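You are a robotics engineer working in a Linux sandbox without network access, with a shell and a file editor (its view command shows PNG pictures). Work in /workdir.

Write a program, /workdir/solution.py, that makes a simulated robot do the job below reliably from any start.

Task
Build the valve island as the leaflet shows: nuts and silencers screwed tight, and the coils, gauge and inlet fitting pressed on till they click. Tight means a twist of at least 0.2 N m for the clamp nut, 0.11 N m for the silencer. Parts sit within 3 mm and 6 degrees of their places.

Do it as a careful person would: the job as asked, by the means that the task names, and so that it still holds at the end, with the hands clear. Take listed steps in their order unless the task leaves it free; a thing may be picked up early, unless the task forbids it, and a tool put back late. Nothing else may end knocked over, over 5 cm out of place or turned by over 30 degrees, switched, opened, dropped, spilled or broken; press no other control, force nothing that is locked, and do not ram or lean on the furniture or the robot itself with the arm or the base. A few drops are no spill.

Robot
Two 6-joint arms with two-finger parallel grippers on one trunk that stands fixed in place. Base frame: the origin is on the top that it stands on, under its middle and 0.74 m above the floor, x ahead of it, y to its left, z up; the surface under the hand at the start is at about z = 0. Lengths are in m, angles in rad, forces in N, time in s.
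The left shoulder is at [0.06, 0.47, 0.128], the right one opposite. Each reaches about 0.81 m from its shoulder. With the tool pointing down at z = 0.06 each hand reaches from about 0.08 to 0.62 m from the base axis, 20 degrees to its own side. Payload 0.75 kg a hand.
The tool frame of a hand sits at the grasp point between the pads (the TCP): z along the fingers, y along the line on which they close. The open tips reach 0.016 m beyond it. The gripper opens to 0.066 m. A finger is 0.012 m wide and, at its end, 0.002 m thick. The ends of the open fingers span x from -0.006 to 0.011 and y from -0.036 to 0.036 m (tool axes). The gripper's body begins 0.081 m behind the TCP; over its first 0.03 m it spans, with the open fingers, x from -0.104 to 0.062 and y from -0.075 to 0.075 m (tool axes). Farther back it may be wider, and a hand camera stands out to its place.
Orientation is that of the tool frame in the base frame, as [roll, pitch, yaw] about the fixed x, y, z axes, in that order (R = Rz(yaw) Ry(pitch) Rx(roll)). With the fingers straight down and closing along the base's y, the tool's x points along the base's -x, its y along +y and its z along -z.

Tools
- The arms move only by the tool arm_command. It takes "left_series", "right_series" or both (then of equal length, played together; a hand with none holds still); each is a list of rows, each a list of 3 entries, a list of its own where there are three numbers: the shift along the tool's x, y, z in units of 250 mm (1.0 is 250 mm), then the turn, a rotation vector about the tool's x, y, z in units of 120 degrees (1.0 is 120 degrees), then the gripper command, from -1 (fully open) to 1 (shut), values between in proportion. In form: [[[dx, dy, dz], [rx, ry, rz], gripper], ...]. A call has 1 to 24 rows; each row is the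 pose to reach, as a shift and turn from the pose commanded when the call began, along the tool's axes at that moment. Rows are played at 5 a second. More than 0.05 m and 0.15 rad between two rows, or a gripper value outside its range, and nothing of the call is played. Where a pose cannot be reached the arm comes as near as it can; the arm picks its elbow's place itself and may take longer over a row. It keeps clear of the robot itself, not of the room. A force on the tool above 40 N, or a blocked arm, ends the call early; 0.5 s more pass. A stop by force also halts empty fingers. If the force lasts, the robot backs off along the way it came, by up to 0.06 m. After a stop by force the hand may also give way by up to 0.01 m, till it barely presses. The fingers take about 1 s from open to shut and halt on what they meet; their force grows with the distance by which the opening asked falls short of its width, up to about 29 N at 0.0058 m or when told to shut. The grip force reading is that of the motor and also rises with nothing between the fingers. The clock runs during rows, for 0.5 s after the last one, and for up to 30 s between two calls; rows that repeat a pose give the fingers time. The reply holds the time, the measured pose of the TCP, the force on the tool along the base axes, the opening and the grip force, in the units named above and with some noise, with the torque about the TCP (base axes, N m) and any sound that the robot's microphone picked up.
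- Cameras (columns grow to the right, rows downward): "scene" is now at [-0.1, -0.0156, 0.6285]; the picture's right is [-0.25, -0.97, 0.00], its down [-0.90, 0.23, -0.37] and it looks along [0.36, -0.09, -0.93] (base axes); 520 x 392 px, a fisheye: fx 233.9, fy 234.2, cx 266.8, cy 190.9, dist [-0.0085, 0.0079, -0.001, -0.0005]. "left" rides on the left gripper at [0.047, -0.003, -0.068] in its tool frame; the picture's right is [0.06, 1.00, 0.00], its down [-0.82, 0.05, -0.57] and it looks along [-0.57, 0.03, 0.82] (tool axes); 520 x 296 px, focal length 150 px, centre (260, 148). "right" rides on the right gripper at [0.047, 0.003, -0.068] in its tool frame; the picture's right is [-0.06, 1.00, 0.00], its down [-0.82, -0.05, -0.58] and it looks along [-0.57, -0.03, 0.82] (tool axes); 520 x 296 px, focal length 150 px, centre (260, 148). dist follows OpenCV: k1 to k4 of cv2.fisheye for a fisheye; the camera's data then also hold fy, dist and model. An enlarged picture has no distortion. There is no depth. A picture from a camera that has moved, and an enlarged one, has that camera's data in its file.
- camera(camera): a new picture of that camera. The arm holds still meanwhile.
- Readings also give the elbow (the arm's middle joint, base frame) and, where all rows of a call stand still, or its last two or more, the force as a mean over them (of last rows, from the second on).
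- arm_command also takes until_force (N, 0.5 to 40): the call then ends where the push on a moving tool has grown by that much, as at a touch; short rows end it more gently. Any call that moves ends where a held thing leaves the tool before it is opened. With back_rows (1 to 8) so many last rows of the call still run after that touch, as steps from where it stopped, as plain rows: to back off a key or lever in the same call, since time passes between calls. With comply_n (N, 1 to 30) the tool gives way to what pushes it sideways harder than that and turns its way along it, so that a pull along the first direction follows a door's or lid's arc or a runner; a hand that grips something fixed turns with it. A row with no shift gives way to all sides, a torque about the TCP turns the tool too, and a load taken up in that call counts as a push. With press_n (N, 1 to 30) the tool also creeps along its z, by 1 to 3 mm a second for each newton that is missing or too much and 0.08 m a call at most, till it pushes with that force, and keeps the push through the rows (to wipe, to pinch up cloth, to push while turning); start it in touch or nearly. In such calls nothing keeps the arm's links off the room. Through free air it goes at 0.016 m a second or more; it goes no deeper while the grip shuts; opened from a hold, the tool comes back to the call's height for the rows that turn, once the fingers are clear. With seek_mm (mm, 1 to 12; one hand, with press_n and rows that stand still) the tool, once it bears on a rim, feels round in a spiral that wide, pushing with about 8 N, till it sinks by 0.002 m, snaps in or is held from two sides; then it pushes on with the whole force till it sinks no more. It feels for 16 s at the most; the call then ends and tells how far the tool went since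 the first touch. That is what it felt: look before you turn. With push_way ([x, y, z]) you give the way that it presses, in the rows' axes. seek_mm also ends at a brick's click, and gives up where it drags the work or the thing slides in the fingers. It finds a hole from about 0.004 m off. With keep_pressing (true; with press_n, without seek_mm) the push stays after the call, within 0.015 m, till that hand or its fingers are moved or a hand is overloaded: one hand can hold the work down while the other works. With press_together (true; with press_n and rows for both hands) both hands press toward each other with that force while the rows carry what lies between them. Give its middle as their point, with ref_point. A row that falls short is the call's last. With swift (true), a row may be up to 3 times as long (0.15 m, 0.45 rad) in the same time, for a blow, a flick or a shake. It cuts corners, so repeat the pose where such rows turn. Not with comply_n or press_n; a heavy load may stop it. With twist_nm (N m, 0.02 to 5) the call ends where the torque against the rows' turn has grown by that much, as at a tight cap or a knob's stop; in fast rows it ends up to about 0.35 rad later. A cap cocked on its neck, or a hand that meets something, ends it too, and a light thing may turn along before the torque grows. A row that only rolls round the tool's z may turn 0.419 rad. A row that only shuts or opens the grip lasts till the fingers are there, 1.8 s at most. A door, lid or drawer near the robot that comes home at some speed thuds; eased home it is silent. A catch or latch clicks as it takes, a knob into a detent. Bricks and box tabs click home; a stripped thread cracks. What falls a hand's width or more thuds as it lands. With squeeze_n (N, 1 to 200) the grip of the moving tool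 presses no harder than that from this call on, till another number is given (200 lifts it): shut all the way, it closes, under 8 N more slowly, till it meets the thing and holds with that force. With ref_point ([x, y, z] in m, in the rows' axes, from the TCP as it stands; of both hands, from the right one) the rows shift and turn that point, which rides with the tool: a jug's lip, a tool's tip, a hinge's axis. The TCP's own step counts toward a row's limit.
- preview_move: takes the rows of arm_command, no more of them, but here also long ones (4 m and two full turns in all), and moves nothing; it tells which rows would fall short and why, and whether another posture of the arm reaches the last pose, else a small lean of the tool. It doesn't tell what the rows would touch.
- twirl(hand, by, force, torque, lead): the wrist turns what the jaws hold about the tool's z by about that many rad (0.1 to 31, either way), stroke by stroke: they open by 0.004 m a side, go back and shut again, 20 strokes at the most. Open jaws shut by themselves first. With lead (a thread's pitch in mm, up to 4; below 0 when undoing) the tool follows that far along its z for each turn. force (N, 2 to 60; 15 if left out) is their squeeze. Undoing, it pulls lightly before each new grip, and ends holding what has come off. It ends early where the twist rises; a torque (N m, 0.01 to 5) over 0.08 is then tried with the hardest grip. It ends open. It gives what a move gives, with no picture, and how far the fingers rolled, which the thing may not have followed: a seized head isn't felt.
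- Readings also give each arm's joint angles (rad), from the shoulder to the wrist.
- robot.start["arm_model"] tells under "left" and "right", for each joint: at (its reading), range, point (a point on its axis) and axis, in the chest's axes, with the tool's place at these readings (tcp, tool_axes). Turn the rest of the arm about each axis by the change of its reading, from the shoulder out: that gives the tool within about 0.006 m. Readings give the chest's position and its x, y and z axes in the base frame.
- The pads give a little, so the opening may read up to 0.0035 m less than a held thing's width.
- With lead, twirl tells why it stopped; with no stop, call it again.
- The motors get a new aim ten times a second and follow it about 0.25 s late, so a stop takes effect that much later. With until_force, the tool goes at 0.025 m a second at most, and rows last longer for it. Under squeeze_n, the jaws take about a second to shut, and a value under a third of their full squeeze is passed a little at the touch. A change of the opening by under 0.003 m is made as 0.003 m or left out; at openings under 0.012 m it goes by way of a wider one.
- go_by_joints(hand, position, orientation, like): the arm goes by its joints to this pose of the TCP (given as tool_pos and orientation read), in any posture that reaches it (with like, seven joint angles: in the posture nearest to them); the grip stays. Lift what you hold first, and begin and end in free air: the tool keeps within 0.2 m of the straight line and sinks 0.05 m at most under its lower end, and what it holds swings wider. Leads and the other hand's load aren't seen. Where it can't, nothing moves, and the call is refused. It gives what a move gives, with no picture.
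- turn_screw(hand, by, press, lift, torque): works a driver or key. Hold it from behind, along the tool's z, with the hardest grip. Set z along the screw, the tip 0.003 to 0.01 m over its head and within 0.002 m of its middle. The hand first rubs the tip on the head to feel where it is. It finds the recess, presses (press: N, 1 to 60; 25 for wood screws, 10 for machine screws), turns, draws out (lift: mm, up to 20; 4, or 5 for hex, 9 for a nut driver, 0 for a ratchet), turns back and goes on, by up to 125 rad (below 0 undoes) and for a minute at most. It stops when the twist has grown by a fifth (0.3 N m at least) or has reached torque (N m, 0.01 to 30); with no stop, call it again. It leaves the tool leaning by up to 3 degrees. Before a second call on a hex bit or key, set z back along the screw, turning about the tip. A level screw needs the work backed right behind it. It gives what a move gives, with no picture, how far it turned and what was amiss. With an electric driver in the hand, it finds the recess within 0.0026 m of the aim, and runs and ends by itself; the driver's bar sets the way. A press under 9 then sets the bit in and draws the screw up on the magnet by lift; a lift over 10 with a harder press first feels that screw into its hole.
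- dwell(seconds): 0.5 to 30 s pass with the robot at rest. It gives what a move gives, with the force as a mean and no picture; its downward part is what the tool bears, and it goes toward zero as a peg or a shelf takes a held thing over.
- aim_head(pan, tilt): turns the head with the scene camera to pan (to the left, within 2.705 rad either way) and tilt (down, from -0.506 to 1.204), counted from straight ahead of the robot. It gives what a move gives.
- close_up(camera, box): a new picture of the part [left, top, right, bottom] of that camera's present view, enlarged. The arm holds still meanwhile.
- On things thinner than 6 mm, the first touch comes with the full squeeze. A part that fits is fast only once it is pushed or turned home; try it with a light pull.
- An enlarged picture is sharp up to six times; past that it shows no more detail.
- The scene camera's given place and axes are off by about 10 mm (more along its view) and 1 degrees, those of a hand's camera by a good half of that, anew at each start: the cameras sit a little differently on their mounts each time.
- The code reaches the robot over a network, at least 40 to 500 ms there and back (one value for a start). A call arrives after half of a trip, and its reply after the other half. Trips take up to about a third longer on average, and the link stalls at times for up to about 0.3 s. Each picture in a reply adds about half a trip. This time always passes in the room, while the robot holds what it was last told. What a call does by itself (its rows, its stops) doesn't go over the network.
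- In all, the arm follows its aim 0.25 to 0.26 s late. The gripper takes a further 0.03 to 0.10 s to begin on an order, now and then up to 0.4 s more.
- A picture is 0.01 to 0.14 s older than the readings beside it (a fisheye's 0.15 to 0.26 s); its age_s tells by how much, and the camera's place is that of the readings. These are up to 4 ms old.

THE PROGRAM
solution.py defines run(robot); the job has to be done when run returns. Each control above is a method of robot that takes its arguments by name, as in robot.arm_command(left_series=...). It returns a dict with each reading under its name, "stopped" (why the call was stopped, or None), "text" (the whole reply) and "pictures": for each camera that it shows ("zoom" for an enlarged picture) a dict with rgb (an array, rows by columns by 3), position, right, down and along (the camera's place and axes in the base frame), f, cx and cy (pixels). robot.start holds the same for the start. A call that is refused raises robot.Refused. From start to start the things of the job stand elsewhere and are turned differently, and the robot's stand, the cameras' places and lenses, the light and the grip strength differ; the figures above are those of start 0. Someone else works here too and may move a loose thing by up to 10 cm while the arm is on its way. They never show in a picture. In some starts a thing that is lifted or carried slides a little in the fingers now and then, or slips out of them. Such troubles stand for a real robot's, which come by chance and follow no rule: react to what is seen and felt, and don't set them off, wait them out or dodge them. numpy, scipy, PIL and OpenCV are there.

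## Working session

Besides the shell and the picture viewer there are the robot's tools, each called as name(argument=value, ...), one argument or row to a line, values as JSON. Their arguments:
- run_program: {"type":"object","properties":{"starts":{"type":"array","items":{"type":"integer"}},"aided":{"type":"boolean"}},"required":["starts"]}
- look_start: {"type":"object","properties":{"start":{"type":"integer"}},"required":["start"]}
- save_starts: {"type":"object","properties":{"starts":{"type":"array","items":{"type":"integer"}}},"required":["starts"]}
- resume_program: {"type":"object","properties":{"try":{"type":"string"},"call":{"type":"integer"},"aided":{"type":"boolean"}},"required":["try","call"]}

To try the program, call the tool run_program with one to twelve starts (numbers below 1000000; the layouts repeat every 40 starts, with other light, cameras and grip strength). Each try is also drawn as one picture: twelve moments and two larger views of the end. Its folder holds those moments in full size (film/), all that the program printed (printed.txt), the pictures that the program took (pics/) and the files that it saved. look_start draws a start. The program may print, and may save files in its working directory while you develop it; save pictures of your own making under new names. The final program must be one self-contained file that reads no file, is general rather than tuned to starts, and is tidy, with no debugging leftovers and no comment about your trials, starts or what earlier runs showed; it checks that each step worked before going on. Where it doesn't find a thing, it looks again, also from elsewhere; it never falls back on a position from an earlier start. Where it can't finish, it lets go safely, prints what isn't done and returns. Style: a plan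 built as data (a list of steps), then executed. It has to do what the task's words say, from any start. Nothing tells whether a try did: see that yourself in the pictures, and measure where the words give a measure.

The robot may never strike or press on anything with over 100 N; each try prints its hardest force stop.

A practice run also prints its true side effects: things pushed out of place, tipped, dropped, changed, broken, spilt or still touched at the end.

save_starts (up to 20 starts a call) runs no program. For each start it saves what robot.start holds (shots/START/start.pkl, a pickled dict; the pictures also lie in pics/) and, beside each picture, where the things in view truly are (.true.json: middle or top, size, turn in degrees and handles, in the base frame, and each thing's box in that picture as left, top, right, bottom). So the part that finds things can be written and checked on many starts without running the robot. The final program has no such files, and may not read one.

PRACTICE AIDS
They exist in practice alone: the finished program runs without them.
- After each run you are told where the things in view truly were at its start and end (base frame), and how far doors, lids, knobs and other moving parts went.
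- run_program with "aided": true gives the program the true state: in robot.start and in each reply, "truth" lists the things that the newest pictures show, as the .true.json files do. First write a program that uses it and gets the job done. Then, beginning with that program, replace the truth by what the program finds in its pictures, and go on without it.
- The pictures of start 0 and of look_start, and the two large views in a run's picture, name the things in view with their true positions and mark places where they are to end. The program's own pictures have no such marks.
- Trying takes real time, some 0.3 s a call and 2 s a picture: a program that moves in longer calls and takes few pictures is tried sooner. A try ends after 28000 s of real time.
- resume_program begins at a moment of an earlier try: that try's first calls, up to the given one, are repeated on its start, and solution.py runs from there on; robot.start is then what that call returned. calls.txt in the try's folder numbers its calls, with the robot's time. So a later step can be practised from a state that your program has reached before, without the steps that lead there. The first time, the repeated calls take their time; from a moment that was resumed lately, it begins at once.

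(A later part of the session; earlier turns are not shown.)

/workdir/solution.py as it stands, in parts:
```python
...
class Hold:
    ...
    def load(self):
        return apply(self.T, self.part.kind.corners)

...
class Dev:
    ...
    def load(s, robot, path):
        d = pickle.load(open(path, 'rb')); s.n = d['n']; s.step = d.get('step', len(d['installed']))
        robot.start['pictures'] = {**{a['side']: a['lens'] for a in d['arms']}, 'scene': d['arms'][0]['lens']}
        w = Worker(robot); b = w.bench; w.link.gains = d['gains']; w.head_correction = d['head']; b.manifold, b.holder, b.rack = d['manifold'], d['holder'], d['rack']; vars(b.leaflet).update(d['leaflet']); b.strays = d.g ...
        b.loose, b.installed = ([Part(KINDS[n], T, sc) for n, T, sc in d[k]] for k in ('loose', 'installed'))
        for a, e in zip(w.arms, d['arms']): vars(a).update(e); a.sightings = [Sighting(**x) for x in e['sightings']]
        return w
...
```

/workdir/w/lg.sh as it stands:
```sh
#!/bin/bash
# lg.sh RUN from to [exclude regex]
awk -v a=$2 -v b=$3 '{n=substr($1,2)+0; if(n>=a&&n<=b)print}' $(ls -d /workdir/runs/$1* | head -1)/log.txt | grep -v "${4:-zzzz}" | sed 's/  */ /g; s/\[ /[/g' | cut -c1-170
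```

View /workdir/w/a.png

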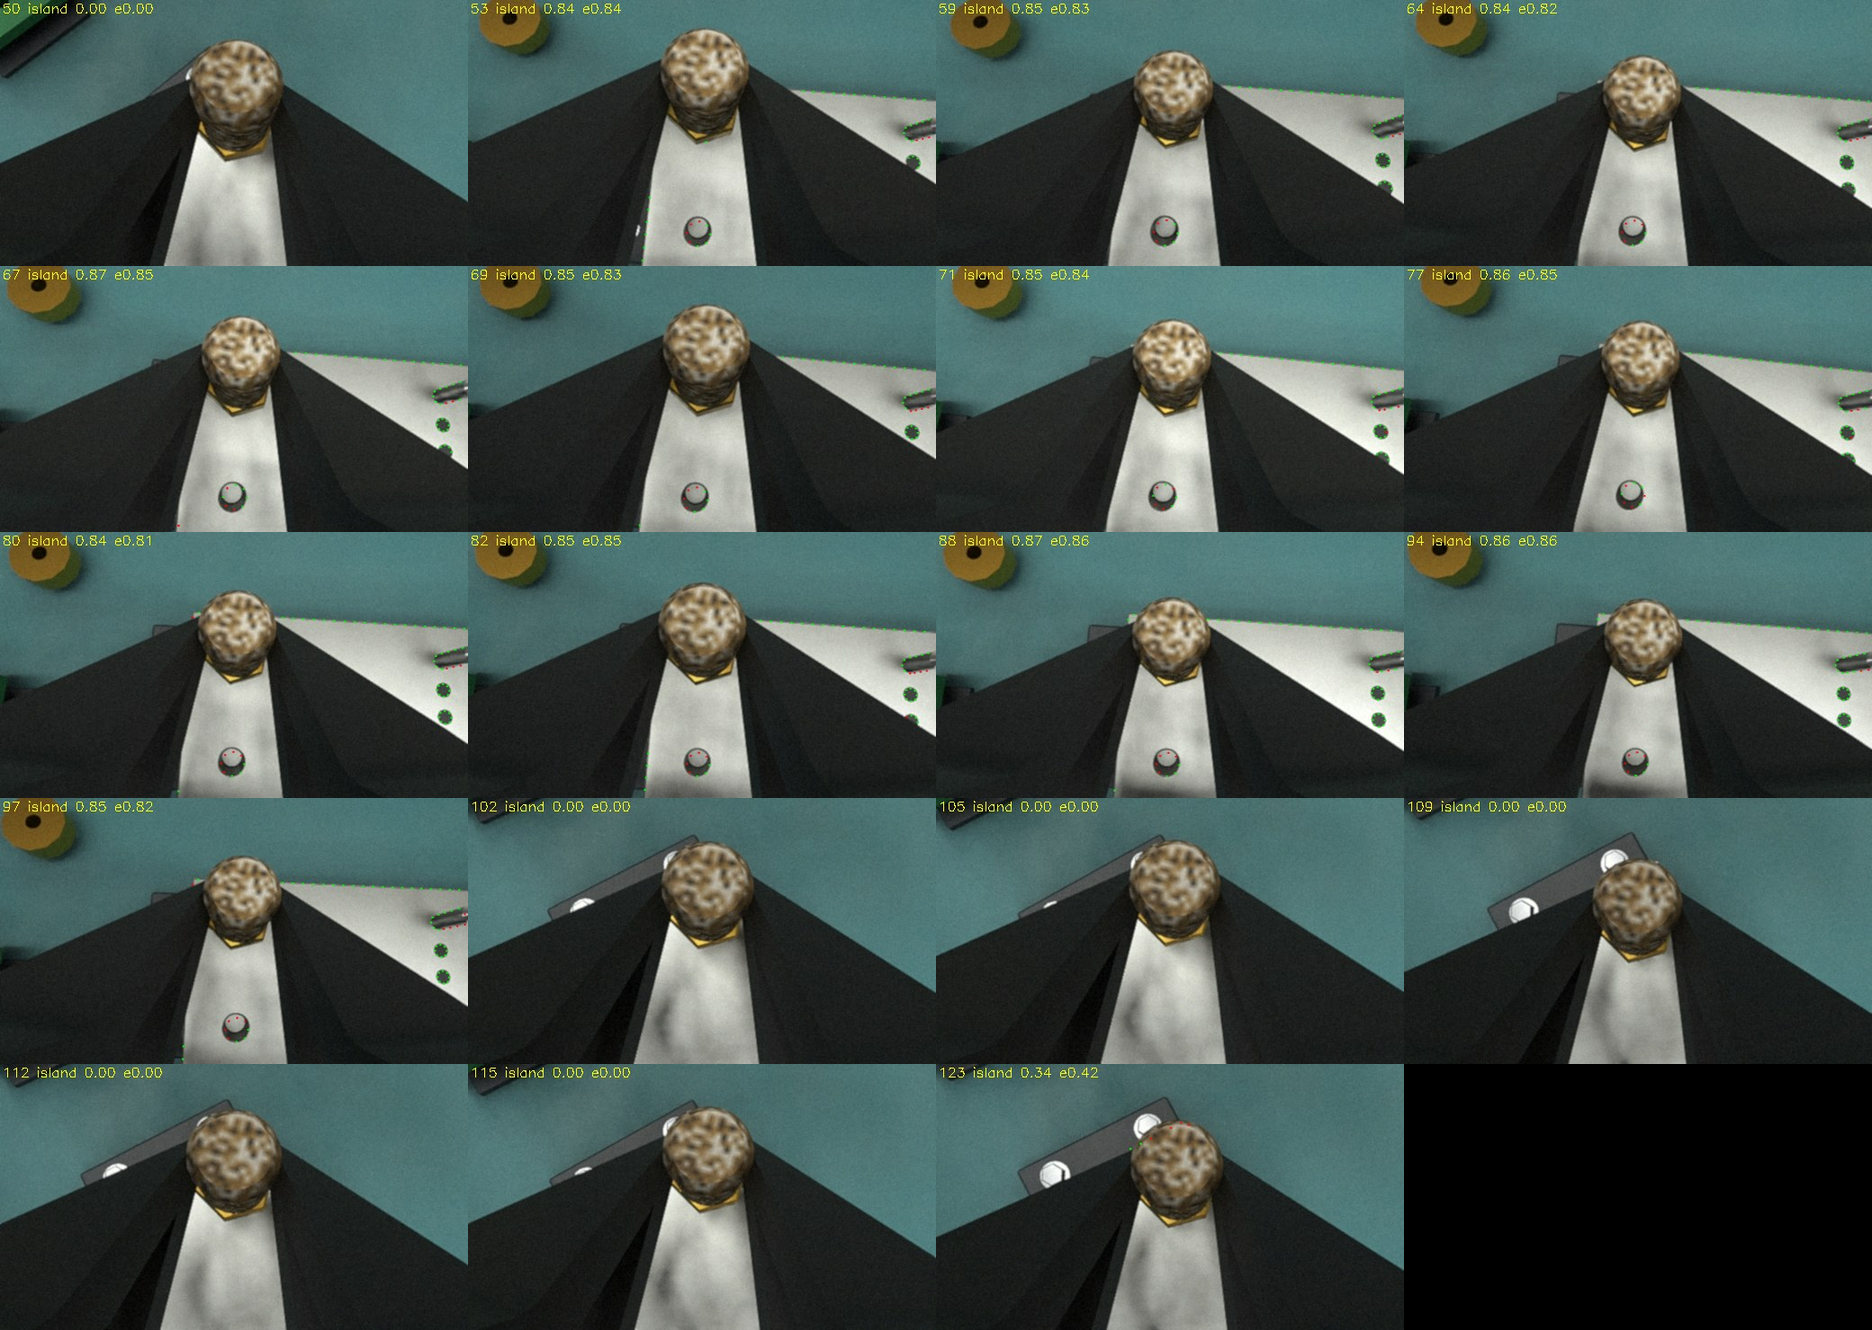

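```bash
cd /workdir; ls shots/2 shots/2/pics; python3 -c "
import json,glob
for f in sorted(glob.glob('shots/2/pics/*true.json'))[:2]:
    d=json.load(open(f)); print(f, type(d), len(d)); print(json.dumps(d)[:1200])
"; grep -l truth runs/*/solution.py | head; w/lg.sh 021_start29 38 130 'calibrated\|island\|> arm' | cut -c1-130 | head -60
```

```text
shots/2:
pics
start.pkl

shots/2/pics:
000_left.json
000_left.png
000_left.true.json
000_right.json
000_right.png
000_right.true.json
000_scene.json
000_scene.png
000_scene.true.json
shots/2/pics/000_left.true.json <class 'dict'> 2
{"time_s": 0.0, "things": [{"name": "clamp bar", "centre": [0.217, -0.134, 0.005], "size": [0.208, 0.018, 0.01], "yaw": 101.0, "tilt": 0, "foot_top_z": [0.0, 0.01]}, {"name": "seal plate", "centre": [0.28, 0.337, 0.017], "size": [0.024, 0.056, 0.006], "yaw": -90.0, "tilt": 0, "foot_top_z": [0.014, 0.02], "box": [173, 43, 193, 75]}, {"name": "blue valve", "centre": [0.461, 0.28, 0.028], "size": [0.024, 0.058, 0.055], "yaw": 146.0, "tilt": 0, "foot_top_z": [0.0, 0.055], "box": [166, 125, 179, 132]}, {"name": "seal plate", "centre": [0.28, 0.289, 0.017], "size": [0.024, 0.056, 0.006], "yaw": -90.0, "tilt": 0, "foot_top_z": [0.014, 0.02], "box": [147, 42, 170, 75]}, {"name": "red valve", "centre": [0.491, -0.089, 0.028], "size": [0.024, 0.058, 0.055], "yaw": 172.0, "tilt": 0, "foot_top_z": [0.0, 0.055], "box": [12, 139, 60, 156]}, {"name": "seal plate", "centre": [0.28, 0.241, 0.017], "size": [0.024, 0.056, 0.006], "yaw": -90.0, "tilt": 0, "foot_top_z": [0.014, 0.02], "box": [120, 41, 147, 74]}, {"name": "blue valve", "centre": [0.423, -0.111, 0.028], "size": [0.024, 0.058, 0.055], "yaw": -30.0, "tilt": 0, "foot_top_z": [0.0, 0.055], "box": [0, 112, 32, 135]}, {"name": "seal plate", "c
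shots/2/pics/000_right.true.json <class 'dict'> 2
{"time_s": 0.0, "things": [{"name": "clamp bar", "centre": [0.217, -0.134, 0.005], "size": [0.208, 0.018, 0.01], "yaw": 101.0, "tilt": 0, "foot_top_z": [0.0, 0.01], "box": [296, 12, 395, 51]}, {"name": "seal plate", "centre": [0.28, 0.337, 0.017], "size": [0.024, 0.056, 0.006], "yaw": -90.0, "tilt": 0, "foot_top_z": [0.014, 0.02]}, {"name": "blue valve", "centre": [0.461, 0.28, 0.028], "size": [0.024, 0.058, 0.055], "yaw": 146.0, "tilt": 0, "foot_top_z": [0.0, 0.055], "box": [457, 114, 488, 133]}, {"name": "seal plate", "centre": [0.28, 0.289, 0.017], "size": [0.024, 0.056, 0.006], "yaw": -90.0, "tilt": 0, "foot_top_z": [0.014, 0.02]}, {"name": "red valve", "centre": [0.491, -0.089, 0.028], "size": [0.024, 0.058, 0.055], "yaw": 172.0, "tilt": 0, "foot_top_z": [0.0, 0.055]}, {"name": "seal plate", "centre": [0.28, 0.241, 0.017], "size": [0.024, 0.056, 0.006], "yaw": -90.0, "tilt": 0, "foot_top_z": [0.014, 0.02], "box": [492, 36, 520, 66]}, {"name": "blue valve", "centre": [0.423, -0.111, 0.028], "size": [0.024, 0.058, 0.055], "yaw": -30.0, "tilt": 0, "foot_top_z": [0.0, 0.055]}, {"name": "seal plate", "centre": [0.28, 0.193, 0.017], "size": [0.024, 0.056, 0.006], "yaw": -90.0, "tilt
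runs/003_start1/solution.py
runs/004_start1/solution.py
runs/007_start15/solution.py
runs/008_start1/solution.py
runs/009_start1/solution.py
runs/010_start1/solution.py
runs/011_start1/solution.py
runs/012_start1/solution.py
runs/013_start1/solution.py
runs/014_start1/solution.py
[39 95s] survey [] missing [] strays []
[39 95s] saved real 130 cpu 38
[39 95s] STEP 0 silencer
[39 95s] hop silencer right cost 9.46 legs 2 slant 45.0 checked 11 [442. -251.54 9.97 26.96 -110.79 108.14] -> [270.62 87.2 23.85 
[42 118s] part silencer 0.87 [1.26 -7.05 -2.28] low -2.9
[42 118s] hop silencer right cost 9.24 legs 2 slant 45.0 checked 11 [443.08 -258.6 9.47 26.56 -108.02 110.81] -> [270.62 87.2 23.8
[44 124s] at grasp [-1.43 0.22 -0.72 0.02 0.01 -0.18]
[45 124s] at grasp [-1.38 0.04 -0.78 0.08 -0.39 -0.08]
[46 126s] gripped 0.0 18.0 22.1
[47 127s] SETBACK the fingers did not close on the silencer
[48 129s] hop silencer right cost 12.06 legs 2 slant 60.0 checked 56 [443.08 -258.6 9.47 26.56 -108.02 110.81] -> [270.62 87.2 23.
[50 134s] part silencer 0.29 [12.77 26.38 -1.82] low -0.8
[50 134s] SETBACK the silencer is not where it was
[62 142s] survey [] missing [] strays []
[62 142s] hop silencer right cost 9.34 legs 2 slant 45.0 checked 9 [455.69 -201.66 9.87 31.89 112.3 -113.5 ] -> [270.62 87.2 23.85
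[65 153s] part silencer 0.85 [1.48 -6.64 -2.53] low -2.43
[65 153s] hop silencer right cost 9.47 legs 2 slant 45.0 checked 11 [456.8 -208.28 10.06 32.35 112.01 -111.48] -> [270.62 87.2 23.
[68 159s] at grasp [-1.11 -1.16 -1.94 -0.01 0.27 -0.26]
[69 160s] at grasp [-1. -1.44 -1.92 0.15 -0.2 -0.28]
[70 161s] gripped 16.4 18.0 31.1
[74 171s] held 0.74 [-1.77 -0.29 -2.57] [-5.52 -5.52 2.91]
[74 171s] hop silencer right cost 8.0 legs 2 slant 50.42 checked 12 [456.8 -208.28 10.06 32.35 112.01 -111.48] -> [270.62 87.2 23.
[77 175s] held 0.68 [0.49 -0.06 -0.14] [-2.39 1.33 1.91]
[77 175s] off [0.33 3.05 30.91 1.35 -0.25 -0. ]
[82 184s] settled 4 [1.44 -0.7 10.9 0.06 -0.36 -0.02]
[83 184s] held 0.71 [-0.45 -0.11 0.26] [-0.05 -0.11 -0.56]
[83 184s] off [1.11 -0.57 10.27 -0.12 -0.71 -0. ]
[87 189s] settled 4 [1.54 -1.11 10.37 -0.06 -0.49 -0.04]
[88 191s] lowered to 3.0 [1.53 -0.88 10.31 0.38 -0.45 -0.22] [-2.1, -3.4, 7.4]
[89 191s] held 0.7 [0.08 -0.13 0. ] [-0.89 -0.45 0.07]
[89 191s] off [1.18 -0.75 10.33 -0.2 -0.74 0. ]
[91 209s] pushed 1 [0.8, 1.5, 0.1] [275.97 80.79 58.46]
[91 209s] FELT [1.62 -0.62 9.74 0.33 -0.66 -1.76]
[92 209s] held 0.73 [0.46 -0.32 -0.73] [-0.28 -0.42 0.46]
[92 209s] off [0.93 -0.67 10.48 0.04 -0.37 0. ]
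[94 211s] held 0.69 [0.05 0.12 0.02] [-1.18 1.7 0.48]
[94 211s] off [1.02 -0.72 10.79 0.26 -0.53 0. ]
[98 218s] settled 4 [1.08 -1.05 10.56 -0.38 -0.45 -0.07]
[99 218s] held 0.68 [0.1 -0.05 -0.09] [-0.29 0.67 0.65]
[99 218s] off [1.01 -0.59 10.88 0.33 -0.32 0. ]
[103 224s] settled 4 [1.05 -0.9 10.9 -0.12 -0.07 -0.04]
[104 225s] lowered to 3.0 [1.03 -0.62 10.78 0.72 -0.05 -0.42] [2.6, -1.1, 9.4]
[105 225s] held 0.67 [-0.02 -0.01 -0.05] [-0.49 -0.31 -0.09]
[105 225s] off [1.02 -0.7 10.88 0.43 -0.39 -0. ]
[107 244s] pushed 1 [0.2, -0.8, 0.7] [276.32 81.16 58.34]
[107 244s] FELT [1.74 -0.44 10.54 1.36 -1.43 -0. ]
[108 244s] held 0.69 [0.3 0. -0.5] [-0.69 -1.13 1.31]
[108 244s] off [1.2 -0.66 11. 0.42 -0.53 -0. ]
[110 246s] held 0.72 [-1.22 -0.01 2.73] [0.4 2.01 -0.35]
[110 246s] off [1.04 -0.49 11. 0.56 -0.72 0. ]
[114 253s] settled 4 [1.4 -1.16 10.7 0.04 -0.57 -0.12]
[115 253s] held 0.68 [-0.28 -0.19 0.5 ] [1.05 -0.32 -0.5 ]
[115 253s] off [0.78 -0.53 10.36 -0.17 -0.08 0. ]
[119 259s] settled 4 [1.06 -0.84 10.41 -0.18 0.11 -0.27]
[120 261s] lowered to 3.0 [1. -0.61 10.29 0.49 0.15 -0.41] [3.4, 1.8, 7.8]
[121 261s] held 0.68 [0.2 0.03 -0.37] [-0.52 0.02 0.19]
[121 261s] off [0.82 -0.52 10.82 0.37 -0.1 -0. ]
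[123 279s] pushed 1 [0.3, 0.8, 0.5] [276.59 80.56 59.95]
[123 279s] FELT [1.27 0.01 9.59 1.21 -0.43 -0.96]
[124 279s] held 0.69 [0.39 -0.07 -0.62] [-1.1 -1.03 0.54]
```

```bash
cd /workdir; ls; wc -l src/*.py; ls runs | tail -20; df -h . | tail -1
```

```text
__pycache__
b.sh
build.sh
pics
runs
shots
solution.py
src
start0
w
   128 src/10_geometry.py
   239 src/20_shapes.py
   207 src/30_parts.py
   383 src/40_vision.py
   253 src/50_bench.py
   289 src/60_arm.py
   290 src/70_planning.py
   220 src/80_observer.py
   407 src/85_worker.py
    15 src/90_run.py
    48 src/95_dev.py
  2479 total
008_start1
009_start1
010_start1
011_start1
012_start1
013_start1
014_start1
015_start1
016_start1
017_start1
018_start1
019_start1
020_start1
021_start0
021_start2
021_start22
021_start29
021_start3
021_start7
999
/dev/vda        252G  2.2G   79G   3% /
```

```bash
cd /workdir; cat src/30_parts.py
```

```text
# ---------------------------------------------------------------- the things of the job
# The manifold's frame: x to the right as seen from its label, y to the rear, origin on its top face.

STATIONS = (-60, -20, 20, 60)
STUDS = ((-92, -14), (92, -14))
REAR_PORTS = ((-137.2, 17.6), (137.2, 17.6))
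FRONT_PORTS = ((-137.5, -19.1), (137.5, -19.1))
HOLDER_HOLES = ((-75, 4.9), (-25, 4.9), (25, 4.15), (75, 4.15))
MANIFOLD_TOP, RACK_TOP, HOLDER_TOP = 32, 14, 18


def manifold_shape():
    s = Shape(4).box((310.7, 69.3), -26, 0, STEEL).box((348, 70), -MANIFOLD_TOP, -26, BLACK)
    s.edge[s.edge[:, 2] < -MM, 12] = 0      # its lower edges lie in shadow
    for rear, front, stud in zip(REAR_PORTS, FRONT_PORTS, STUDS):
        s.disc(5.2, 0, STEEL, rear).disc(4, 0, STEEL, front).round(2.7, 0, 60, STEEL, stud)
    for x in STATIONS:
        for y in (-10, 0, 10):
            s.disc(2.35, 0, BLACK, (x, y))
        for y in (-21, 21):
            s.round(2.9, 0, 14.6, STEEL, (x, y), rims=(True, False)).round(2.9, 14.6, 16.2, STEEL, (x, y), 1.7, (False, True))
    return s


def holder_shape():
    s = Shape(4).box((196, 36.4), -HOLDER_TOP, 0, BLACK)
    for x, radius in HOLDER_HOLES:
        s.disc(radius, 0, BLACK, (x, 0))
    return with_tabs(s, 29, -HOLDER_TOP)


def rack_shape():
    return with_tabs(Shape(4).box((178, 42), -RACK_TOP, 0, BLACK), 32, -RACK_TOP)


def with_tabs(shape, y, z):
    for side in (-1, 1):
        shape.box((22, 22), z, z + 3, STEEL, (0, side * y)).round(5, z + 3, z + 7, STEEL, (0, side * y))
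    return shape


def valve_shape(paint):
    return (Shape(2.5).box((23.5, 57.3), 0, 31.7, paint).round(4.5, 32, 53.5, BRASS, (0, 15), rims=(True, False))
            .round(4.5, 53.5, 55, BRASS, (0, 15), tip=3, rims=(False, True)))


def plate_shape(size, height, paint, holes, step):
    s = Shape(step).box(size, 0, height, paint)
    for at, radius in holes:
        s.disc(radius, height, BLACK, at).disc(radius, 0, BLACK, at, -EZ)
    return s


def seal_shape():
    holes = [((0, y), 2.65) for y in (-10, 0, 10)] + [((0, y), 3.3) for y in (-21, 21)]
    return plate_shape((24, 56), 6, GREEN, holes, 2.2)


def bar_shape():
    s = plate_shape((207.6, 17.6), 10, STEEL, [((x, 0), 3.75) for x, _ in STUDS], 2.2)
    s.edge[np.abs(s.edge[:, 3]) < 0.999, 12] *= 3       # only its ends and holes tell where it is along its length
    return s


def coil_shape():
    return (Shape().box((22.3, 22.3), 0, 25.2, BLACK).round(7.6, 25.2, 26, STEEL, rims=(False, True))
            .disc(4.8, 26, BLACK).disc(4.8, 0, BLACK, up=-EZ))


def nut_shape():
    return (Shape().round(8, 0, 5, BRASS, rims=(True, False)).polygon(12, 13, 5, 15, BRASS)
            .disc(3.25, 15, BLACK).disc(3.25, 0, BLACK, up=-EZ))


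def gauge_shape():
    return (Shape(rolls=True).round(3.9, 0, 12, STEEL, rims=(True, False)).round(6, 12, 20.5, BRASS, rims=(True, False))
            .round(16, 20.5, 35.2, BLACK).round(14.4, 35.2, 36, STEEL, rims=(False, True)).disc(1.55, 36.7, BLACK))


def fitting_shape():
    return (Shape(1.5, rolls=True).round(3, 0, 1.3, STEEL, tip=3.9, rims=(True, False))
            .round(3.9, 1.3, 11, STEEL, rims=(False, False)).polygon(6, 8.5, 11, 19.5, STEEL)
            .round(7, 19.5, 29.6, STEEL, rims=(False, False)).round(7, 29.6, 33.1, BLUE).disc(3.9, 33.1, BLACK))


def silencer_shape():
    return (Shape(1.8, rolls=True).round(3.7, 0, 2.8, BRASS, tip=4.4, rims=(True, False))
            .round(4.6, 2.8, 8, BRASS, rims=(False, False)).polygon(6, 11, 8, 16, BRASS)
            .round(9, 16, 44, SINTER, rims=(False, False)).round(9, 44, 47, SINTER, tip=6.7, rims=(False, True)))


def pinches(points, axes, width, depths, cost=0.0):
    """Ways to hold a part: a point of it between the pads, the closing axis, the width, the point's z in the tool."""
    return [(np.array(point) * MM, axis, width * MM, depth * MM, cost + 0.1 * i + 0.25 * k)
            for i, point in enumerate(points) for axis in axes for k, depth in enumerate(depths)]


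@dataclass(eq=False)
class Kind:
    """A sort of part. Its frame has z up as it is installed, and the origin under its middle."""
    name: str
    shape: Shape
    paint: int          # the colour by which it is first noticed
    rests: list         # directions of its own that may point down when it lies still; the usual one first
    holds: list
    turns: int = 1      # it looks the same after this share of a turn about z
    flips: bool = False  # it is the same upside down
    dial: bool = False  # its needle, which points along x, tells how it is turned
    eyelets: tuple = ()  # the holes of a long part

    def __post_init__(self):
        self.cloud = self.shape.cloud
        self.corners = self.cloud[ConvexHull(self.cloud).vertices]
        self.centre = EZ * self.cloud[:, 2].max() / 2
        self.radius = np.linalg.norm(self.corners - self.centre, axis=1).max()
        self.area = self.shape.skin[self.shape.skin[:, 7] == self.paint, 6].sum() / 6
        flips = [np.eye(4)] + [pose(rot(EX * np.pi), 2 * self.centre)] * self.flips
        self.symmetries = [spin(2 * np.pi * k / self.turns) @ F for F in flips for k in range(1 if self.dial else self.turns)]

    def resting(self, down, yaw, spot):
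        """Its pose when it rests with that direction down and its middle over the spot."""
        down = unit(np.asarray(down, float))
        R = rot(EZ * yaw) @ (rot(EX * np.pi) if down[2] > 0.999 else swing(down, -EZ))
        height = ((self.corners - self.centre) @ down).max()
        return pose(R, np.asarray(spot) + EZ * height - R @ self.centre)

    def lowest(self, T):
        """The height of what it rests on; the corners of a hexagon on a round body do not count."""
        return apply(T, self.corners)[:, 2].min() + 1.2 * MM * (self.turns == 6 and abs(T[2, 2]) < 0.5)

    def nearest(self, T, to):
        """Of the poses that look like T, the one turned least from another."""
        return max((T @ S for S in self.symmetries), key=lambda U: np.trace(U[:3, :3].T @ to[:3, :3]))


ALL_ROUND, ABOUT_X = circle(12)[:6], circle(24)[[0, 1, -1]]
VALVE_RESTS = [-EZ, EX, -EX, EY, -EY, (0, -0.49, 0.87)]
VALVE_HOLDS = (pinches([(0, y, 22) for y in (0, 7, -7, 14)], [EX], 24, (4, 11))
               + pinches([(0, 0, 22)], [EY], 58, (4, 11), 1.5) + pinches([(0, -12, 16)], [EZ], 32, (7, 11), 1.0))
KINDS = {k.name: k for k in (
    Kind("blue valve", valve_shape(BLUE), BLUE, VALVE_RESTS, VALVE_HOLDS),
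    Kind("red valve", valve_shape(RED), RED, VALVE_RESTS, VALVE_HOLDS),
    Kind("silver valve", valve_shape(STEEL), STEEL, VALVE_RESTS, VALVE_HOLDS),
    Kind("seal plate", seal_shape(), GREEN, [-EZ, EX],
         pinches([(0, y, 3) for y in (0, 8, -8, 15, -15)], [EX], 24, (13.2, 14.5)) + pinches([(0, 0, 3)], [EY], 56, (13.2,), 1.5)
         + pinches([(0, 0, 3)], [EZ], 6, (7,), 1.0), 2, True),
    Kind("clamp bar", bar_shape(), STEEL, [-EZ, EY],
         pinches([(x, 0, 5) for x in (0, 12, -12, 38, -38)], [EY], 18, (12.6, 14)) + pinches([(0, 0, 5)], [EZ], 10, (9,), 1.0),
         2, True, eyelets=tuple((x * MM, 0, 5 * MM) for x, _ in STUDS)),
    Kind("clamp nut", nut_shape(), BRASS, [-EZ, EZ, circle(12, np.pi / 12)[0]],
         pinches([(0, 0, 10)], circle(12, np.pi / 12)[:6], 25.1, (8.5, 12)), 12),
    Kind("coil", coil_shape(), BLACK, [-EZ, EZ, EX], pinches([(0, 0, 17), (0, 0, 9)], [EX, EY], 22.5, (7.5, 11)), 4),
    Kind("silencer", silencer_shape(), SINTER, [EY, EZ],
         pinches([(0, 0, 33), (0, 0, 24)], ALL_ROUND, 18, (4, 8, 11)) + pinches([(0, 0, 12)], ABOUT_X, 20, (9, 11), 2)
         + pinches([(0, 0, 33), (0, 0, 24)], ABOUT_X[1:], 18, (11,), 1) + pinches([(0, 0, 1.5)], [EX], 9, (9,), 4), 6),
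    Kind("gauge", gauge_shape(), BLACK, [-EZ, EZ, EY, (0, 0.85, -0.52)], pinches([(0, 0, 28)], ALL_ROUND, 32, (6, 10)), 24, dial=True),
    Kind("inlet fitting", fitting_shape(), BLUE, [EY, -EZ, EZ],
         pinches([(0, 0, 26)], ALL_ROUND, 14, (7, 10, 12)) + pinches([(0, 0, 26)], ABOUT_X[1:], 14, (12,), 1)
         + pinches([(0, 0, 4)], [EX], 7.8, (10.5,), 4), 6),
)}
MANIFOLD, HOLDER, RACK = manifold_shape(), holder_shape(), rack_shape()


@dataclass(eq=False)
class Part:
    """One real part and where it is believed to be."""
    kind: Kind
    T: np.ndarray
    score: float = 1.0

    @property
    def middle(self):
        return apply(self.T, self.kind.centre)


@dataclass(frozen=True)
class Step:
    """A part to install: its seat on the manifold (mm), the way it slides to it, and how it is made fast."""
    part: str
    seat: tuple
    slide: float
    finish: str = "lay"     # "lay", "press" or "screw"
    yaw: float = 0.0
    torque: float = 0.0     # the least twist that counts as tight
    thread: float = 0.0     # the share of the slide that it has to be screwed
    in_port: bool = False   # it can stand in its port while the hand takes a new hold

    @property
    def kind(self):
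        return KINDS[self.part]

    @property
    def T(self):
        return shift(*np.multiply(self.seat, MM)) @ spin(self.yaw * DEG)


PLAN = (
    [Step("silencer", (*port, -8), 8, "screw", torque=0.11, thread=7, in_port=True) for port in REAR_PORTS]
    + [Step("seal plate", (x, 0, 0), 16.3) for x in STATIONS]
    + [Step(f"{colour} valve", (x, 0, 6), 10.3) for colour, x in zip(("blue", "red", "blue", "silver"), STATIONS)]
    + [Step("clamp bar", (0, -14, 38), 22)]
    + [Step("clamp nut", (*stud, 48), 12, "screw", torque=0.2, thread=10) for stud in STUDS]
    + [Step("coil", (x, 15, 38), 23, "press") for x in STATIONS]
    + [Step("gauge", (*FRONT_PORTS[0], -12), 12, "press", yaw=225, in_port=True),
       Step("inlet fitting", (*FRONT_PORTS[1], -11), 11, "press", yaw=90, in_port=True)]
)
```

```bash
cd /workdir; cat src/85_worker.py
```

```text
# ---------------------------------------------------------------- handling parts

MOST_TRIES = 14
PITCH = 1.0 * MM
FINGERTIPS = np.array([3.7, 0, 15.6]) * MM
STROKE_END = 2.7        # the last joint turns this far to either side when screwing


class Worker(Observer):
    """Carries out the steps of the plan."""

    def __init__(self, robot):
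        super().__init__(robot)
        self.hold = self.current = self.view = None
        self.banned = []        # (arm, tool pose) at which something went wrong
        self.last_seen, self.lost = np.array([0.3, 0, 0]), False

    def install(self, step):
        """Brings a part to its seat, by way of new holds where needed; tells whether it is installed."""
        self.banned, self.current = [], None
        for _ in range(MOST_TRIES):
            try:
                if self.hold is None:
                    self.fetch(step)
                if self.deliver(step):
                    return True
            except Setback as setback:
                print(f"{step.part}: {setback}")
                DEV.say("SETBACK", setback)  #dev
                self.recover()
        return False

    def recover(self):
        """Notes a part that has got lost, and lifts the hands off whatever they are at."""
        if self.hold is not None and not self.hold.kept:
            self.last_seen, self.lost, self.hold = self.hold.pose[:3, 3], True, None
        for arm in self.arms:
            try:
                if self.hold is None and arm.opening < 0.005:
                    arm.set_grip(0.02)
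                if arm.tool[2, 3] < TRAVEL_HEIGHT:
                    arm.line(shift(z=0.04) @ arm.tool, 0.3, free=False)
            except Setback as setback:
                print(setback)

    def lose(self, part):
        self.bench.loose.remove(part)
        self.last_seen, self.lost = part.middle, True
        return Setback(f"the {part.kind.name} is not where it was")

    def stand_down(self):
        """Puts a part that is still in a hand back where it was taken up, and moves the hands clear."""
        def put_back():
            self.travel(self.hold.arm, self.goal_for(shift(z=0.03) @ self.hold.part.T), self.hold.load)
            self.put_down(Spot(self.hold.part.T))

        for action in [put_back, self.release] * (self.hold is not None) + [functools.partial(self.park, arm) for arm in self.arms]:
            try:
                action()
            except Setback as setback:
                print(setback)

    # -- picking up

    def fetch(self, step):
        if self.lost or not any(part.kind is step.kind for part in self.bench.loose):
            self.lost = False
            self.search(step.kind, self.last_seen)
        rightward = self.bench.manifold[:3, 0]
        parts = sorted((p for p in self.bench.loose if p.kind is step.kind), key=lambda p: (p is not self.current, p.middle @ rightward))
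        problem = Setback(f"no {step.part} is to be found")
        for part in parts:
            try:
                hop = plan_hop(self.arms, self.bench, part, step, self.banned)
            except Setback as setback:
                problem = setback
                continue
            self.current, self.last_seen = part, part.middle
            return self.pick(part, *self.approach(part, step, hop))
        for part in parts:
            self.bench.loose.remove(part)
            self.inspect(part.middle * (1, 1, 0))
        raise problem

    def approach(self, part, step, hop):
        """Brings a hand over the part and looks; returns the plan and the tool pose for the grasp."""
        for _ in range(4):
            arm = hop.arm
            arm.grip = FULL_OPENING
            try:
                self.travel(arm, shift(z=LOOK_HEIGHT) @ part.T @ hop.grasp)
            except Setback:
                self.banned.append((arm, part.T @ hop.grasp))
                raise
            fit = self.sight_part(arm, arm.look(ball(part.middle, part.kind.radius + 0.018)), part)
            if fit.score < LEAST_SCORE:
                self.bench.refuted.append((part.kind, part.middle))
                raise self.lose(part)
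            part.T = shift(z=part.kind.lowest(part.T) - part.kind.lowest(fit.T)) @ fit.T
            hop = plan_hop(self.arms, self.bench, part, step, self.banned, hop)
            T = fit.T @ hop.grasp
            distance, angle = gap(shift(z=LOOK_HEIGHT) @ T, arm.tool)
            if hop.arm is arm and distance < 0.025 and angle < 25 * DEG:
                return hop, T
        raise Setback(f"no steady view of the {part.kind.name}")

    def pick(self, part, hop, T):
        arm, name = hop.arm, part.kind.name
        self.banned.append((arm, T))
        arm.grip = Surroundings(self.bench, part).widest(part.T @ hop.grasp, hop.width)
        high, low = shift(z=0.045) @ T, shift(z=0.022) @ T
        arm.run(arm.straight(arm.tool, high) + arm.straight(high, low)[1:], 0.4, hold=1)
        arm.settle(low, across=0.8 * MM, along=3 * MM, yaw=1.5 * DEG, tries=1)
        arm.line(T, 0.2, hold=1)
        DEV.say("at grasp", DEV.mmdeg(inv(T) @ arm.tool))  #dev
        if (arm.tool - T)[2, 3] > 1.2 * MM:
            arm.line(T, 0.1, hold=1)
            DEV.say("at grasp", DEV.mmdeg(inv(T) @ arm.tool))  #dev
        if (arm.tool - T)[2, 3] > 3 * MM:
            raise Setback(f"the fingers did not get down beside the {name}")
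        held = inv(arm.tool) @ T @ inv(hop.grasp)
        arm.set_grip(0.0)
        DEV.say("gripped", arm.opening / MM, hop.width / MM, self.link.readings[arm.side + "_gripper_force"])  #dev
        if not -4.5 * MM < arm.opening - hop.width < 3.5 * MM:
            arm.set_grip(max(arm.opening, hop.width) + 0.008)
            raise Setback(f"the fingers did not close on the {name}")
        held[1, 3] = inv(hop.grasp)[1, 3]
        self.banned.pop()
        self.bench.loose.remove(part)
        self.hold, self.link.sounds = Hold(arm, part, held, hop.width, hop.spot), ""

    # -- bringing

    def deliver(self, step):
        """Takes the held part to its seat or to a place for a new hold; tells whether it is installed."""
        hold, spot = self.hold, self.hold.spot
        if spot is not None and spot.final and self.stands_in(spot, step):
            seat = self.turn_in_place(spot, step)
        else:
            spot = self.carry(step)
            seat = self.insert(spot, step) if spot.slide else self.put_down(spot)
        if spot.final:
            getattr(self, step.finish)(spot, step, seat)
            self.confirm(hold.arm, hold.part, step)
        else:
            self.release()
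        return spot.final

    def goal_for(self, T):
        """The tool pose that gives the held part this pose."""
        return T @ inv(self.hold.T)

    def check_hold(self):
        if not self.hold.kept:
            raise Setback(f"the {self.hold.part.kind.name} has slipped out of the fingers")

    def carry(self, step):
        """Brings the held part over its spot; where it has shifted in the fingers, over one that suits the new hold."""
        hold, arm = self.hold, self.hold.arm
        for _ in range(3):
            if hold.spot is None:
                hold.spot = plan_hop(self.arms, self.bench, hold.part, step, self.banned, hold=hold).spot
            spot, before, hold.spot = hold.spot, hold.T, None
            self.travel(arm, self.goal_for(shift(z=spot.slide + 0.02) @ spot.T), hold.load)
            self.check_hold()
            self.view = self.look_at_load(spot)
            distance, angle = gap(self.goal_for(spot.T), spot.T @ inv(before))
            slant = np.arccos(np.clip(-hold.T[2, 2], -1, 1))
            if distance < 6 * MM and angle < 8 * DEG and slant < MOST_SLANT[step.finish if spot.final else None]:
                break
        return spot

    def look_at_load(self, spot):
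        hold = self.hold
        view = hold.arm.look(np.vstack([apply(hold.pose, hold.part.kind.corners), ball(spot.T[:3, 3] + EZ * spot.slide, 0.045)]))
        self.sight_held(hold.arm, view, hold)
        return view

    def seat_in(self, view, spot, step):
        """The spot as this picture has it; a part whose turn does not matter keeps the turn that it has."""
        hold = self.hold
        manifold = self.sight_island(hold.arm, view, spot.T[:3, 3], moved_solids(hold.part.kind.shape.solid, hold.pose))
        seat = manifold @ inv(self.bench.manifold) @ spot.T
        if step.finish == "screw" or not spot.final:
            seat[:3, :3] = swing(hold.pose[:3, 2], seat[:3, 2]) @ hold.pose[:3, :3]
        DEV.say("off", DEV.mmdeg(inv(seat) @ hold.pose))  #dev
        return seat

    def hover(self, seat, height):
        hold, T = self.hold, self.goal_for(shift(z=height) @ seat)
        if abs((hold.arm.tool - T)[2, 3]) > 3 * MM:
            hold.arm.line(T, 0.15, hold=4)
        n = DEV.n  #dev
        yaw = min(0.6 * MM / hold.part.kind.radius, 1.5 * DEG)
        hold.arm.settle(T, hold.T[:3, 3], across=0.65 * MM, along=3 * MM, yaw=yaw, tries=4)
        DEV.say("settled", DEV.n - n, DEV.mmdeg(inv(seat) @ hold.pose))  #dev
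        self.check_hold()

    def lower(self, seat, height, pace=0.08):
        """Lowers the held part toward a height over its seat; returns the height that it got to."""
        hold = self.hold
        hold.arm.line(self.goal_for(shift(z=height) @ seat), pace, hold=1, free=False)
        DEV.say("lowered to", height / MM, DEV.mmdeg(inv(seat) @ hold.pose), self.link.readings[hold.arm.side + "_ft_force"])  #dev
        self.check_hold()
        return self.height_over(seat)

    def height_over(self, seat):
        return (self.hold.pose - seat)[2, 3]

    def push(self, arm, force):
        """Pushes straight down until the force has grown by so much; the push ends with the call."""
        down = arm.aim[:3, :3] @ arm.tool[:3, :3].T @ -EZ
        depths = np.linspace(0, 0.012 + 0.003 * force, 20)[1:]
        if not arm.play([shift(*(down * depth)) @ arm.aim for depth in depths], until_force=force)["stopped"]:
            arm.play([shift(*(-down * depths[-1] * share)) @ arm.aim for share in (0.25, 0.5, 0.75, 1)])
        DEV.say("pushed", force, self.link.readings[arm.side + "_ft_force"], arm.tool[:3, 3] / MM)  #dev

    def feel_in(self):
        arm = self.hold.arm
        arm.play([arm.aim] * 2, press_n=8, seek_mm=4, push_way=(arm.tool[:3, :3].T @ -EZ).tolist())
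        self.push(arm, 1)

    def put_down(self, spot):
        for _ in range(3):
            if self.lower(spot.T, -2.5 * MM, 0.12) < 0.5 * MM:
                break
        return spot.T

    def insert(self, spot, step):
        """Sets the held part into its port or onto its pins as far as it slides; returns its seat."""
        hold, view = self.hold, self.view
        tried = self.goal_for(spot.T)
        for attempt in range(3):
            self.hover(self.seat_in(view, spot, step), spot.slide + 4 * MM)
            seat = self.seat_in(self.look_at_load(spot), spot, step)
            self.hover(seat, spot.slide + 3 * MM)
            self.lower(seat, spot.slide - 5 * MM)
            if self.has_entered(spot, step, seat):
                return seat
            self.feel_in()
            felt = shift(*(hold.pose - seat)[:2, 3]) @ seat
            DEV.say("FELT", DEV.mmdeg(inv(seat) @ hold.pose))  #dev
            if gap(felt, seat)[0] < 4.5 * MM and self.has_entered(spot, step, felt):
                return felt
            hold.arm.line(self.goal_for(shift(z=spot.slide + 0.018) @ seat), 0.15, hold=2, free=False)
            self.check_hold()
            view = self.look_at_load(spot)
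        self.banned.append((hold.arm, tried))
        raise Setback(f"the {step.part} does not go in")

    def has_entered(self, spot, step, seat):
        if step.thread:
            offset = self.seen_offset(spot, step)
            return norm(offset[:2]) < 1.5 * MM and offset[2] < spot.slide - 1.5 * MM
        deep = spot.slide - 5 * MM
        return self.height_over(seat) < deep - MM or self.lower(seat, spot.slide - 9 * MM) < deep

    def seen_offset(self, spot, step):
        """How far from its seat a new picture shows the held part."""
        seat = self.seat_in(self.look_at_load(spot), spot, step)
        return (self.hold.pose - seat)[:3, 3]

    def stands_in(self, spot, step):
        """Whether the held part was taken up from its own port, stud or pins."""
        offset = inv(spot.T) @ self.hold.pose
        round_part = step.in_port or step.thread
        return (norm(offset[:2, 3]) < 3.5 * MM and offset[2, 2] > np.cos(8 * DEG)
                and offset[2, 3] < spot.slide + (2 if round_part else -5) * MM and (round_part or offset[0, 0] > np.cos(10 * DEG)))

    def turn_in_place(self, spot, step):
        """Gives its turn to a part that is in its place already; returns its seat."""
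        hold = self.hold
        hold.spot, seat = None, pose(spot.T[:3, :3], np.r_[hold.pose[:2, 3], spot.T[2, 3]])
        if step.finish == "press":
            self.look_at_load(spot)
            T = self.goal_for(shift(z=self.height_over(seat)) @ seat)
            hold.arm.run([hold.arm.solve(T)], 0.7, hold=1, free=False)
        return seat

    # -- making fast

    def bed(self, spot, step, seat):
        """Lowers the held part until it rests on its seat, and looks whether it does."""
        for force in (8, 14, None):
            for depth in (1.5, 4, 7):
                if self.lower(seat, -depth * MM, 0.12) < 1.2 * MM:
                    break
            offset = self.seen_offset(spot, step)
            if norm(offset[:2]) < 3 * MM and offset[2] < 3 * MM:
                return
            if force is None or norm(offset[:2]) > 4 * MM:
                break
            seat = shift(z=self.height_over(seat) - offset[2]) @ seat
            self.push(self.hold.arm, force)
        self.banned.append((self.hold.arm, self.goal_for(seat)))
        raise Setback(f"the {step.part} does not go down to its seat")

    def lay(self, spot, step, seat):
        self.bed(spot, step, seat)
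        self.release()

    def press(self, spot, step, seat):
        """Presses the part home in the grip or, if it slides there, with the fingertips on its top."""
        hold, arm = self.hold, self.hold.arm
        self.link.sounds = ""
        self.bed(spot, step, seat)
        home = self.clicks(arm, (20, 27)) or self.is_fast()
        self.release()
        if not home:
            top = apply(hold.part.T, 2 * step.kind.centre)
            arm.set_grip(hold.width / 2)
            arm.line(shift(*(top + EZ * 5 * MM - apply(arm.tool, FINGERTIPS))) @ arm.tool, 0.3, hold=2)
            home = self.clicks(arm, (20, 27, 33))
            arm.line(shift(z=0.04) @ arm.tool, 0.3, free=False)
        if not home:
            raise Setback(f"the {step.part} did not click")

    def clicks(self, arm, forces):
        for force in forces:
            if not self.link.heard_click:
                self.push(arm, force)
        return self.link.heard_click

    def is_fast(self):
        """Tries the held part with a light pull."""
        arm = self.hold.arm
        aim, height = arm.aim, arm.tool[2, 3]
        arm.line(shift(z=0.0065) @ arm.tool, 0.2, hold=1, free=False)
        fast = arm.tool[2, 3] - height < 3 * MM and arm.force[2] < -8 and self.hold.kept
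        DEV.say("pulled", (arm.tool[2, 3] - height) / MM, arm.force)  #dev
        arm.play([aim] * 2)
        return fast

    def roll(self, by, sink=0.0, most=0.4, **options):
        """Turns the hand about its own axis while it sinks by so much."""
        arm, count = self.hold.arm, int(abs(by) / most) + 1
        return arm.play([arm.aim @ spin(by * k / count) @ shift(z=sink * k / count) for k in range(1, count + 1)], **options)

    def screw(self, spot, step, seat):
        hold, arm = self.hold, self.hold.arm
        axis, turned = (hold.pose @ shift(z=(inv(hold.T)[2, 3])))[:3, 3], 0.0
        for stroke in range(18):
            start = arm.joints[5]
            by = STROKE_END - start
            stopped = self.roll(by, PITCH * by / (2 * np.pi), twist_nm=step.torque)["stopped"]
            turned += arm.joints[5] - start
            self.log("turned", turned, seat)  #dev
            if stopped and self.tighten(step, seat):
                return self.release()
            if stroke == 0 and not self.is_fast():
                raise Setback(f"the thread of the {step.part} has not caught")
            arm.set_grip(hold.width + 0.012)
            error = axis - EZ * PITCH * turned / (2 * np.pi) - arm.tool[:3, 3]
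            arm.play([shift(*(0.7 * error)) @ arm.aim])
            self.roll(-STROKE_END - arm.joints[5])
            self.log("back", turned, seat)  #dev
            arm.set_grip(0.0)
            self.check_hold()
        self.release()
        raise Setback(f"the {step.part} does not get tight")

    def log(self, tag, turned, seat):  #dev
        arm = self.hold.arm; r = self.link.readings  #dev
        DEV.say(tag, turned, (arm.tool - seat)[:3, 3] / MM, "j6", arm.joints[5], "lag", (arm.joints_of(arm.aim) - arm.joints)[5] * 1e3, "tq", float(np.dot(r[arm.side + "_wrist_torque"], arm.read[:3, 2])), r[arm.side + "_ft_force"], arm.opening / MM)  #dev

    def tighten(self, step, seat):
        """Turns on in small steps until the twist is well above the least that counts as tight."""
        arm, twists = self.hold.arm, [0.0]
        while len(twists) < 12 and arm.joints[5] < 2.95:
            arm.play([arm.aim @ spin(0.02)] * 2)
            twists.append(arm.twist)
            self.log("tighten", 0, seat)  #dev
            if min(twists[-2:]) > step.torque + 0.1:
                return True
        return np.mean(twists[-5:]) > step.torque + 0.05

    def release(self):
        """Lets go and lifts the hand off."""
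        hold, arm = self.hold, self.hold.arm
        hold.part.T = hold.pose
        margin = Surroundings(self.bench).widest(arm.tool, hold.width) - hold.width
        arm.set_grip(hold.width + min(margin, 0.012))
        self.bench.loose.append(hold.part)
        self.hold = None
        arm.line(shift(z=0.055) @ arm.tool, 0.3, free=False)

    def confirm(self, arm, part, step):
        """Looks whether the part sits at its place, and books it as installed if so."""
        kind, seat = part.kind, self.bench.manifold @ step.T
        arm.set_grip(FULL_OPENING)
        view = arm.look(ball(apply(seat, kind.centre), min(kind.radius, 0.06) + 0.035))
        seat = self.sight_island(arm, view, seat[:3, 3], moved_solids(kind.shape.solid, part.T)) @ step.T
        fit = self.sight_part(arm, view, part)
        if fit.score < LEAST_SCORE - 0.1:
            raise self.lose(part)
        offset = inv(seat) @ kind.nearest(fit.T, seat)
        DEV.say("RESULT", step.part, fit.score, DEV.mmdeg(shift(*-kind.centre) @ offset @ shift(*kind.centre)))  #dev
        DEV.raw("result", [], fit, NO_SOLIDS, kind=kind.name, seat=step.T)  #dev
        error, slack = apply(offset, kind.centre) - kind.centre, 1 if step.finish == "lay" else 2
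        angle = np.arccos(min(offset[2, 2], 1)) if step.thread else norm(rotvec(offset))
        if norm(error[:2]) > slack * 3 * MM or abs(error[2]) > slack * 3.5 * MM or angle > slack * 6 * DEG:
            part.T = self.bench.manifold @ step.T @ offset
            raise Setback(f"the {step.part} does not sit at its place")
        self.bench.loose.remove(part)
        self.bench.installed.append(Part(kind, step.T))
```

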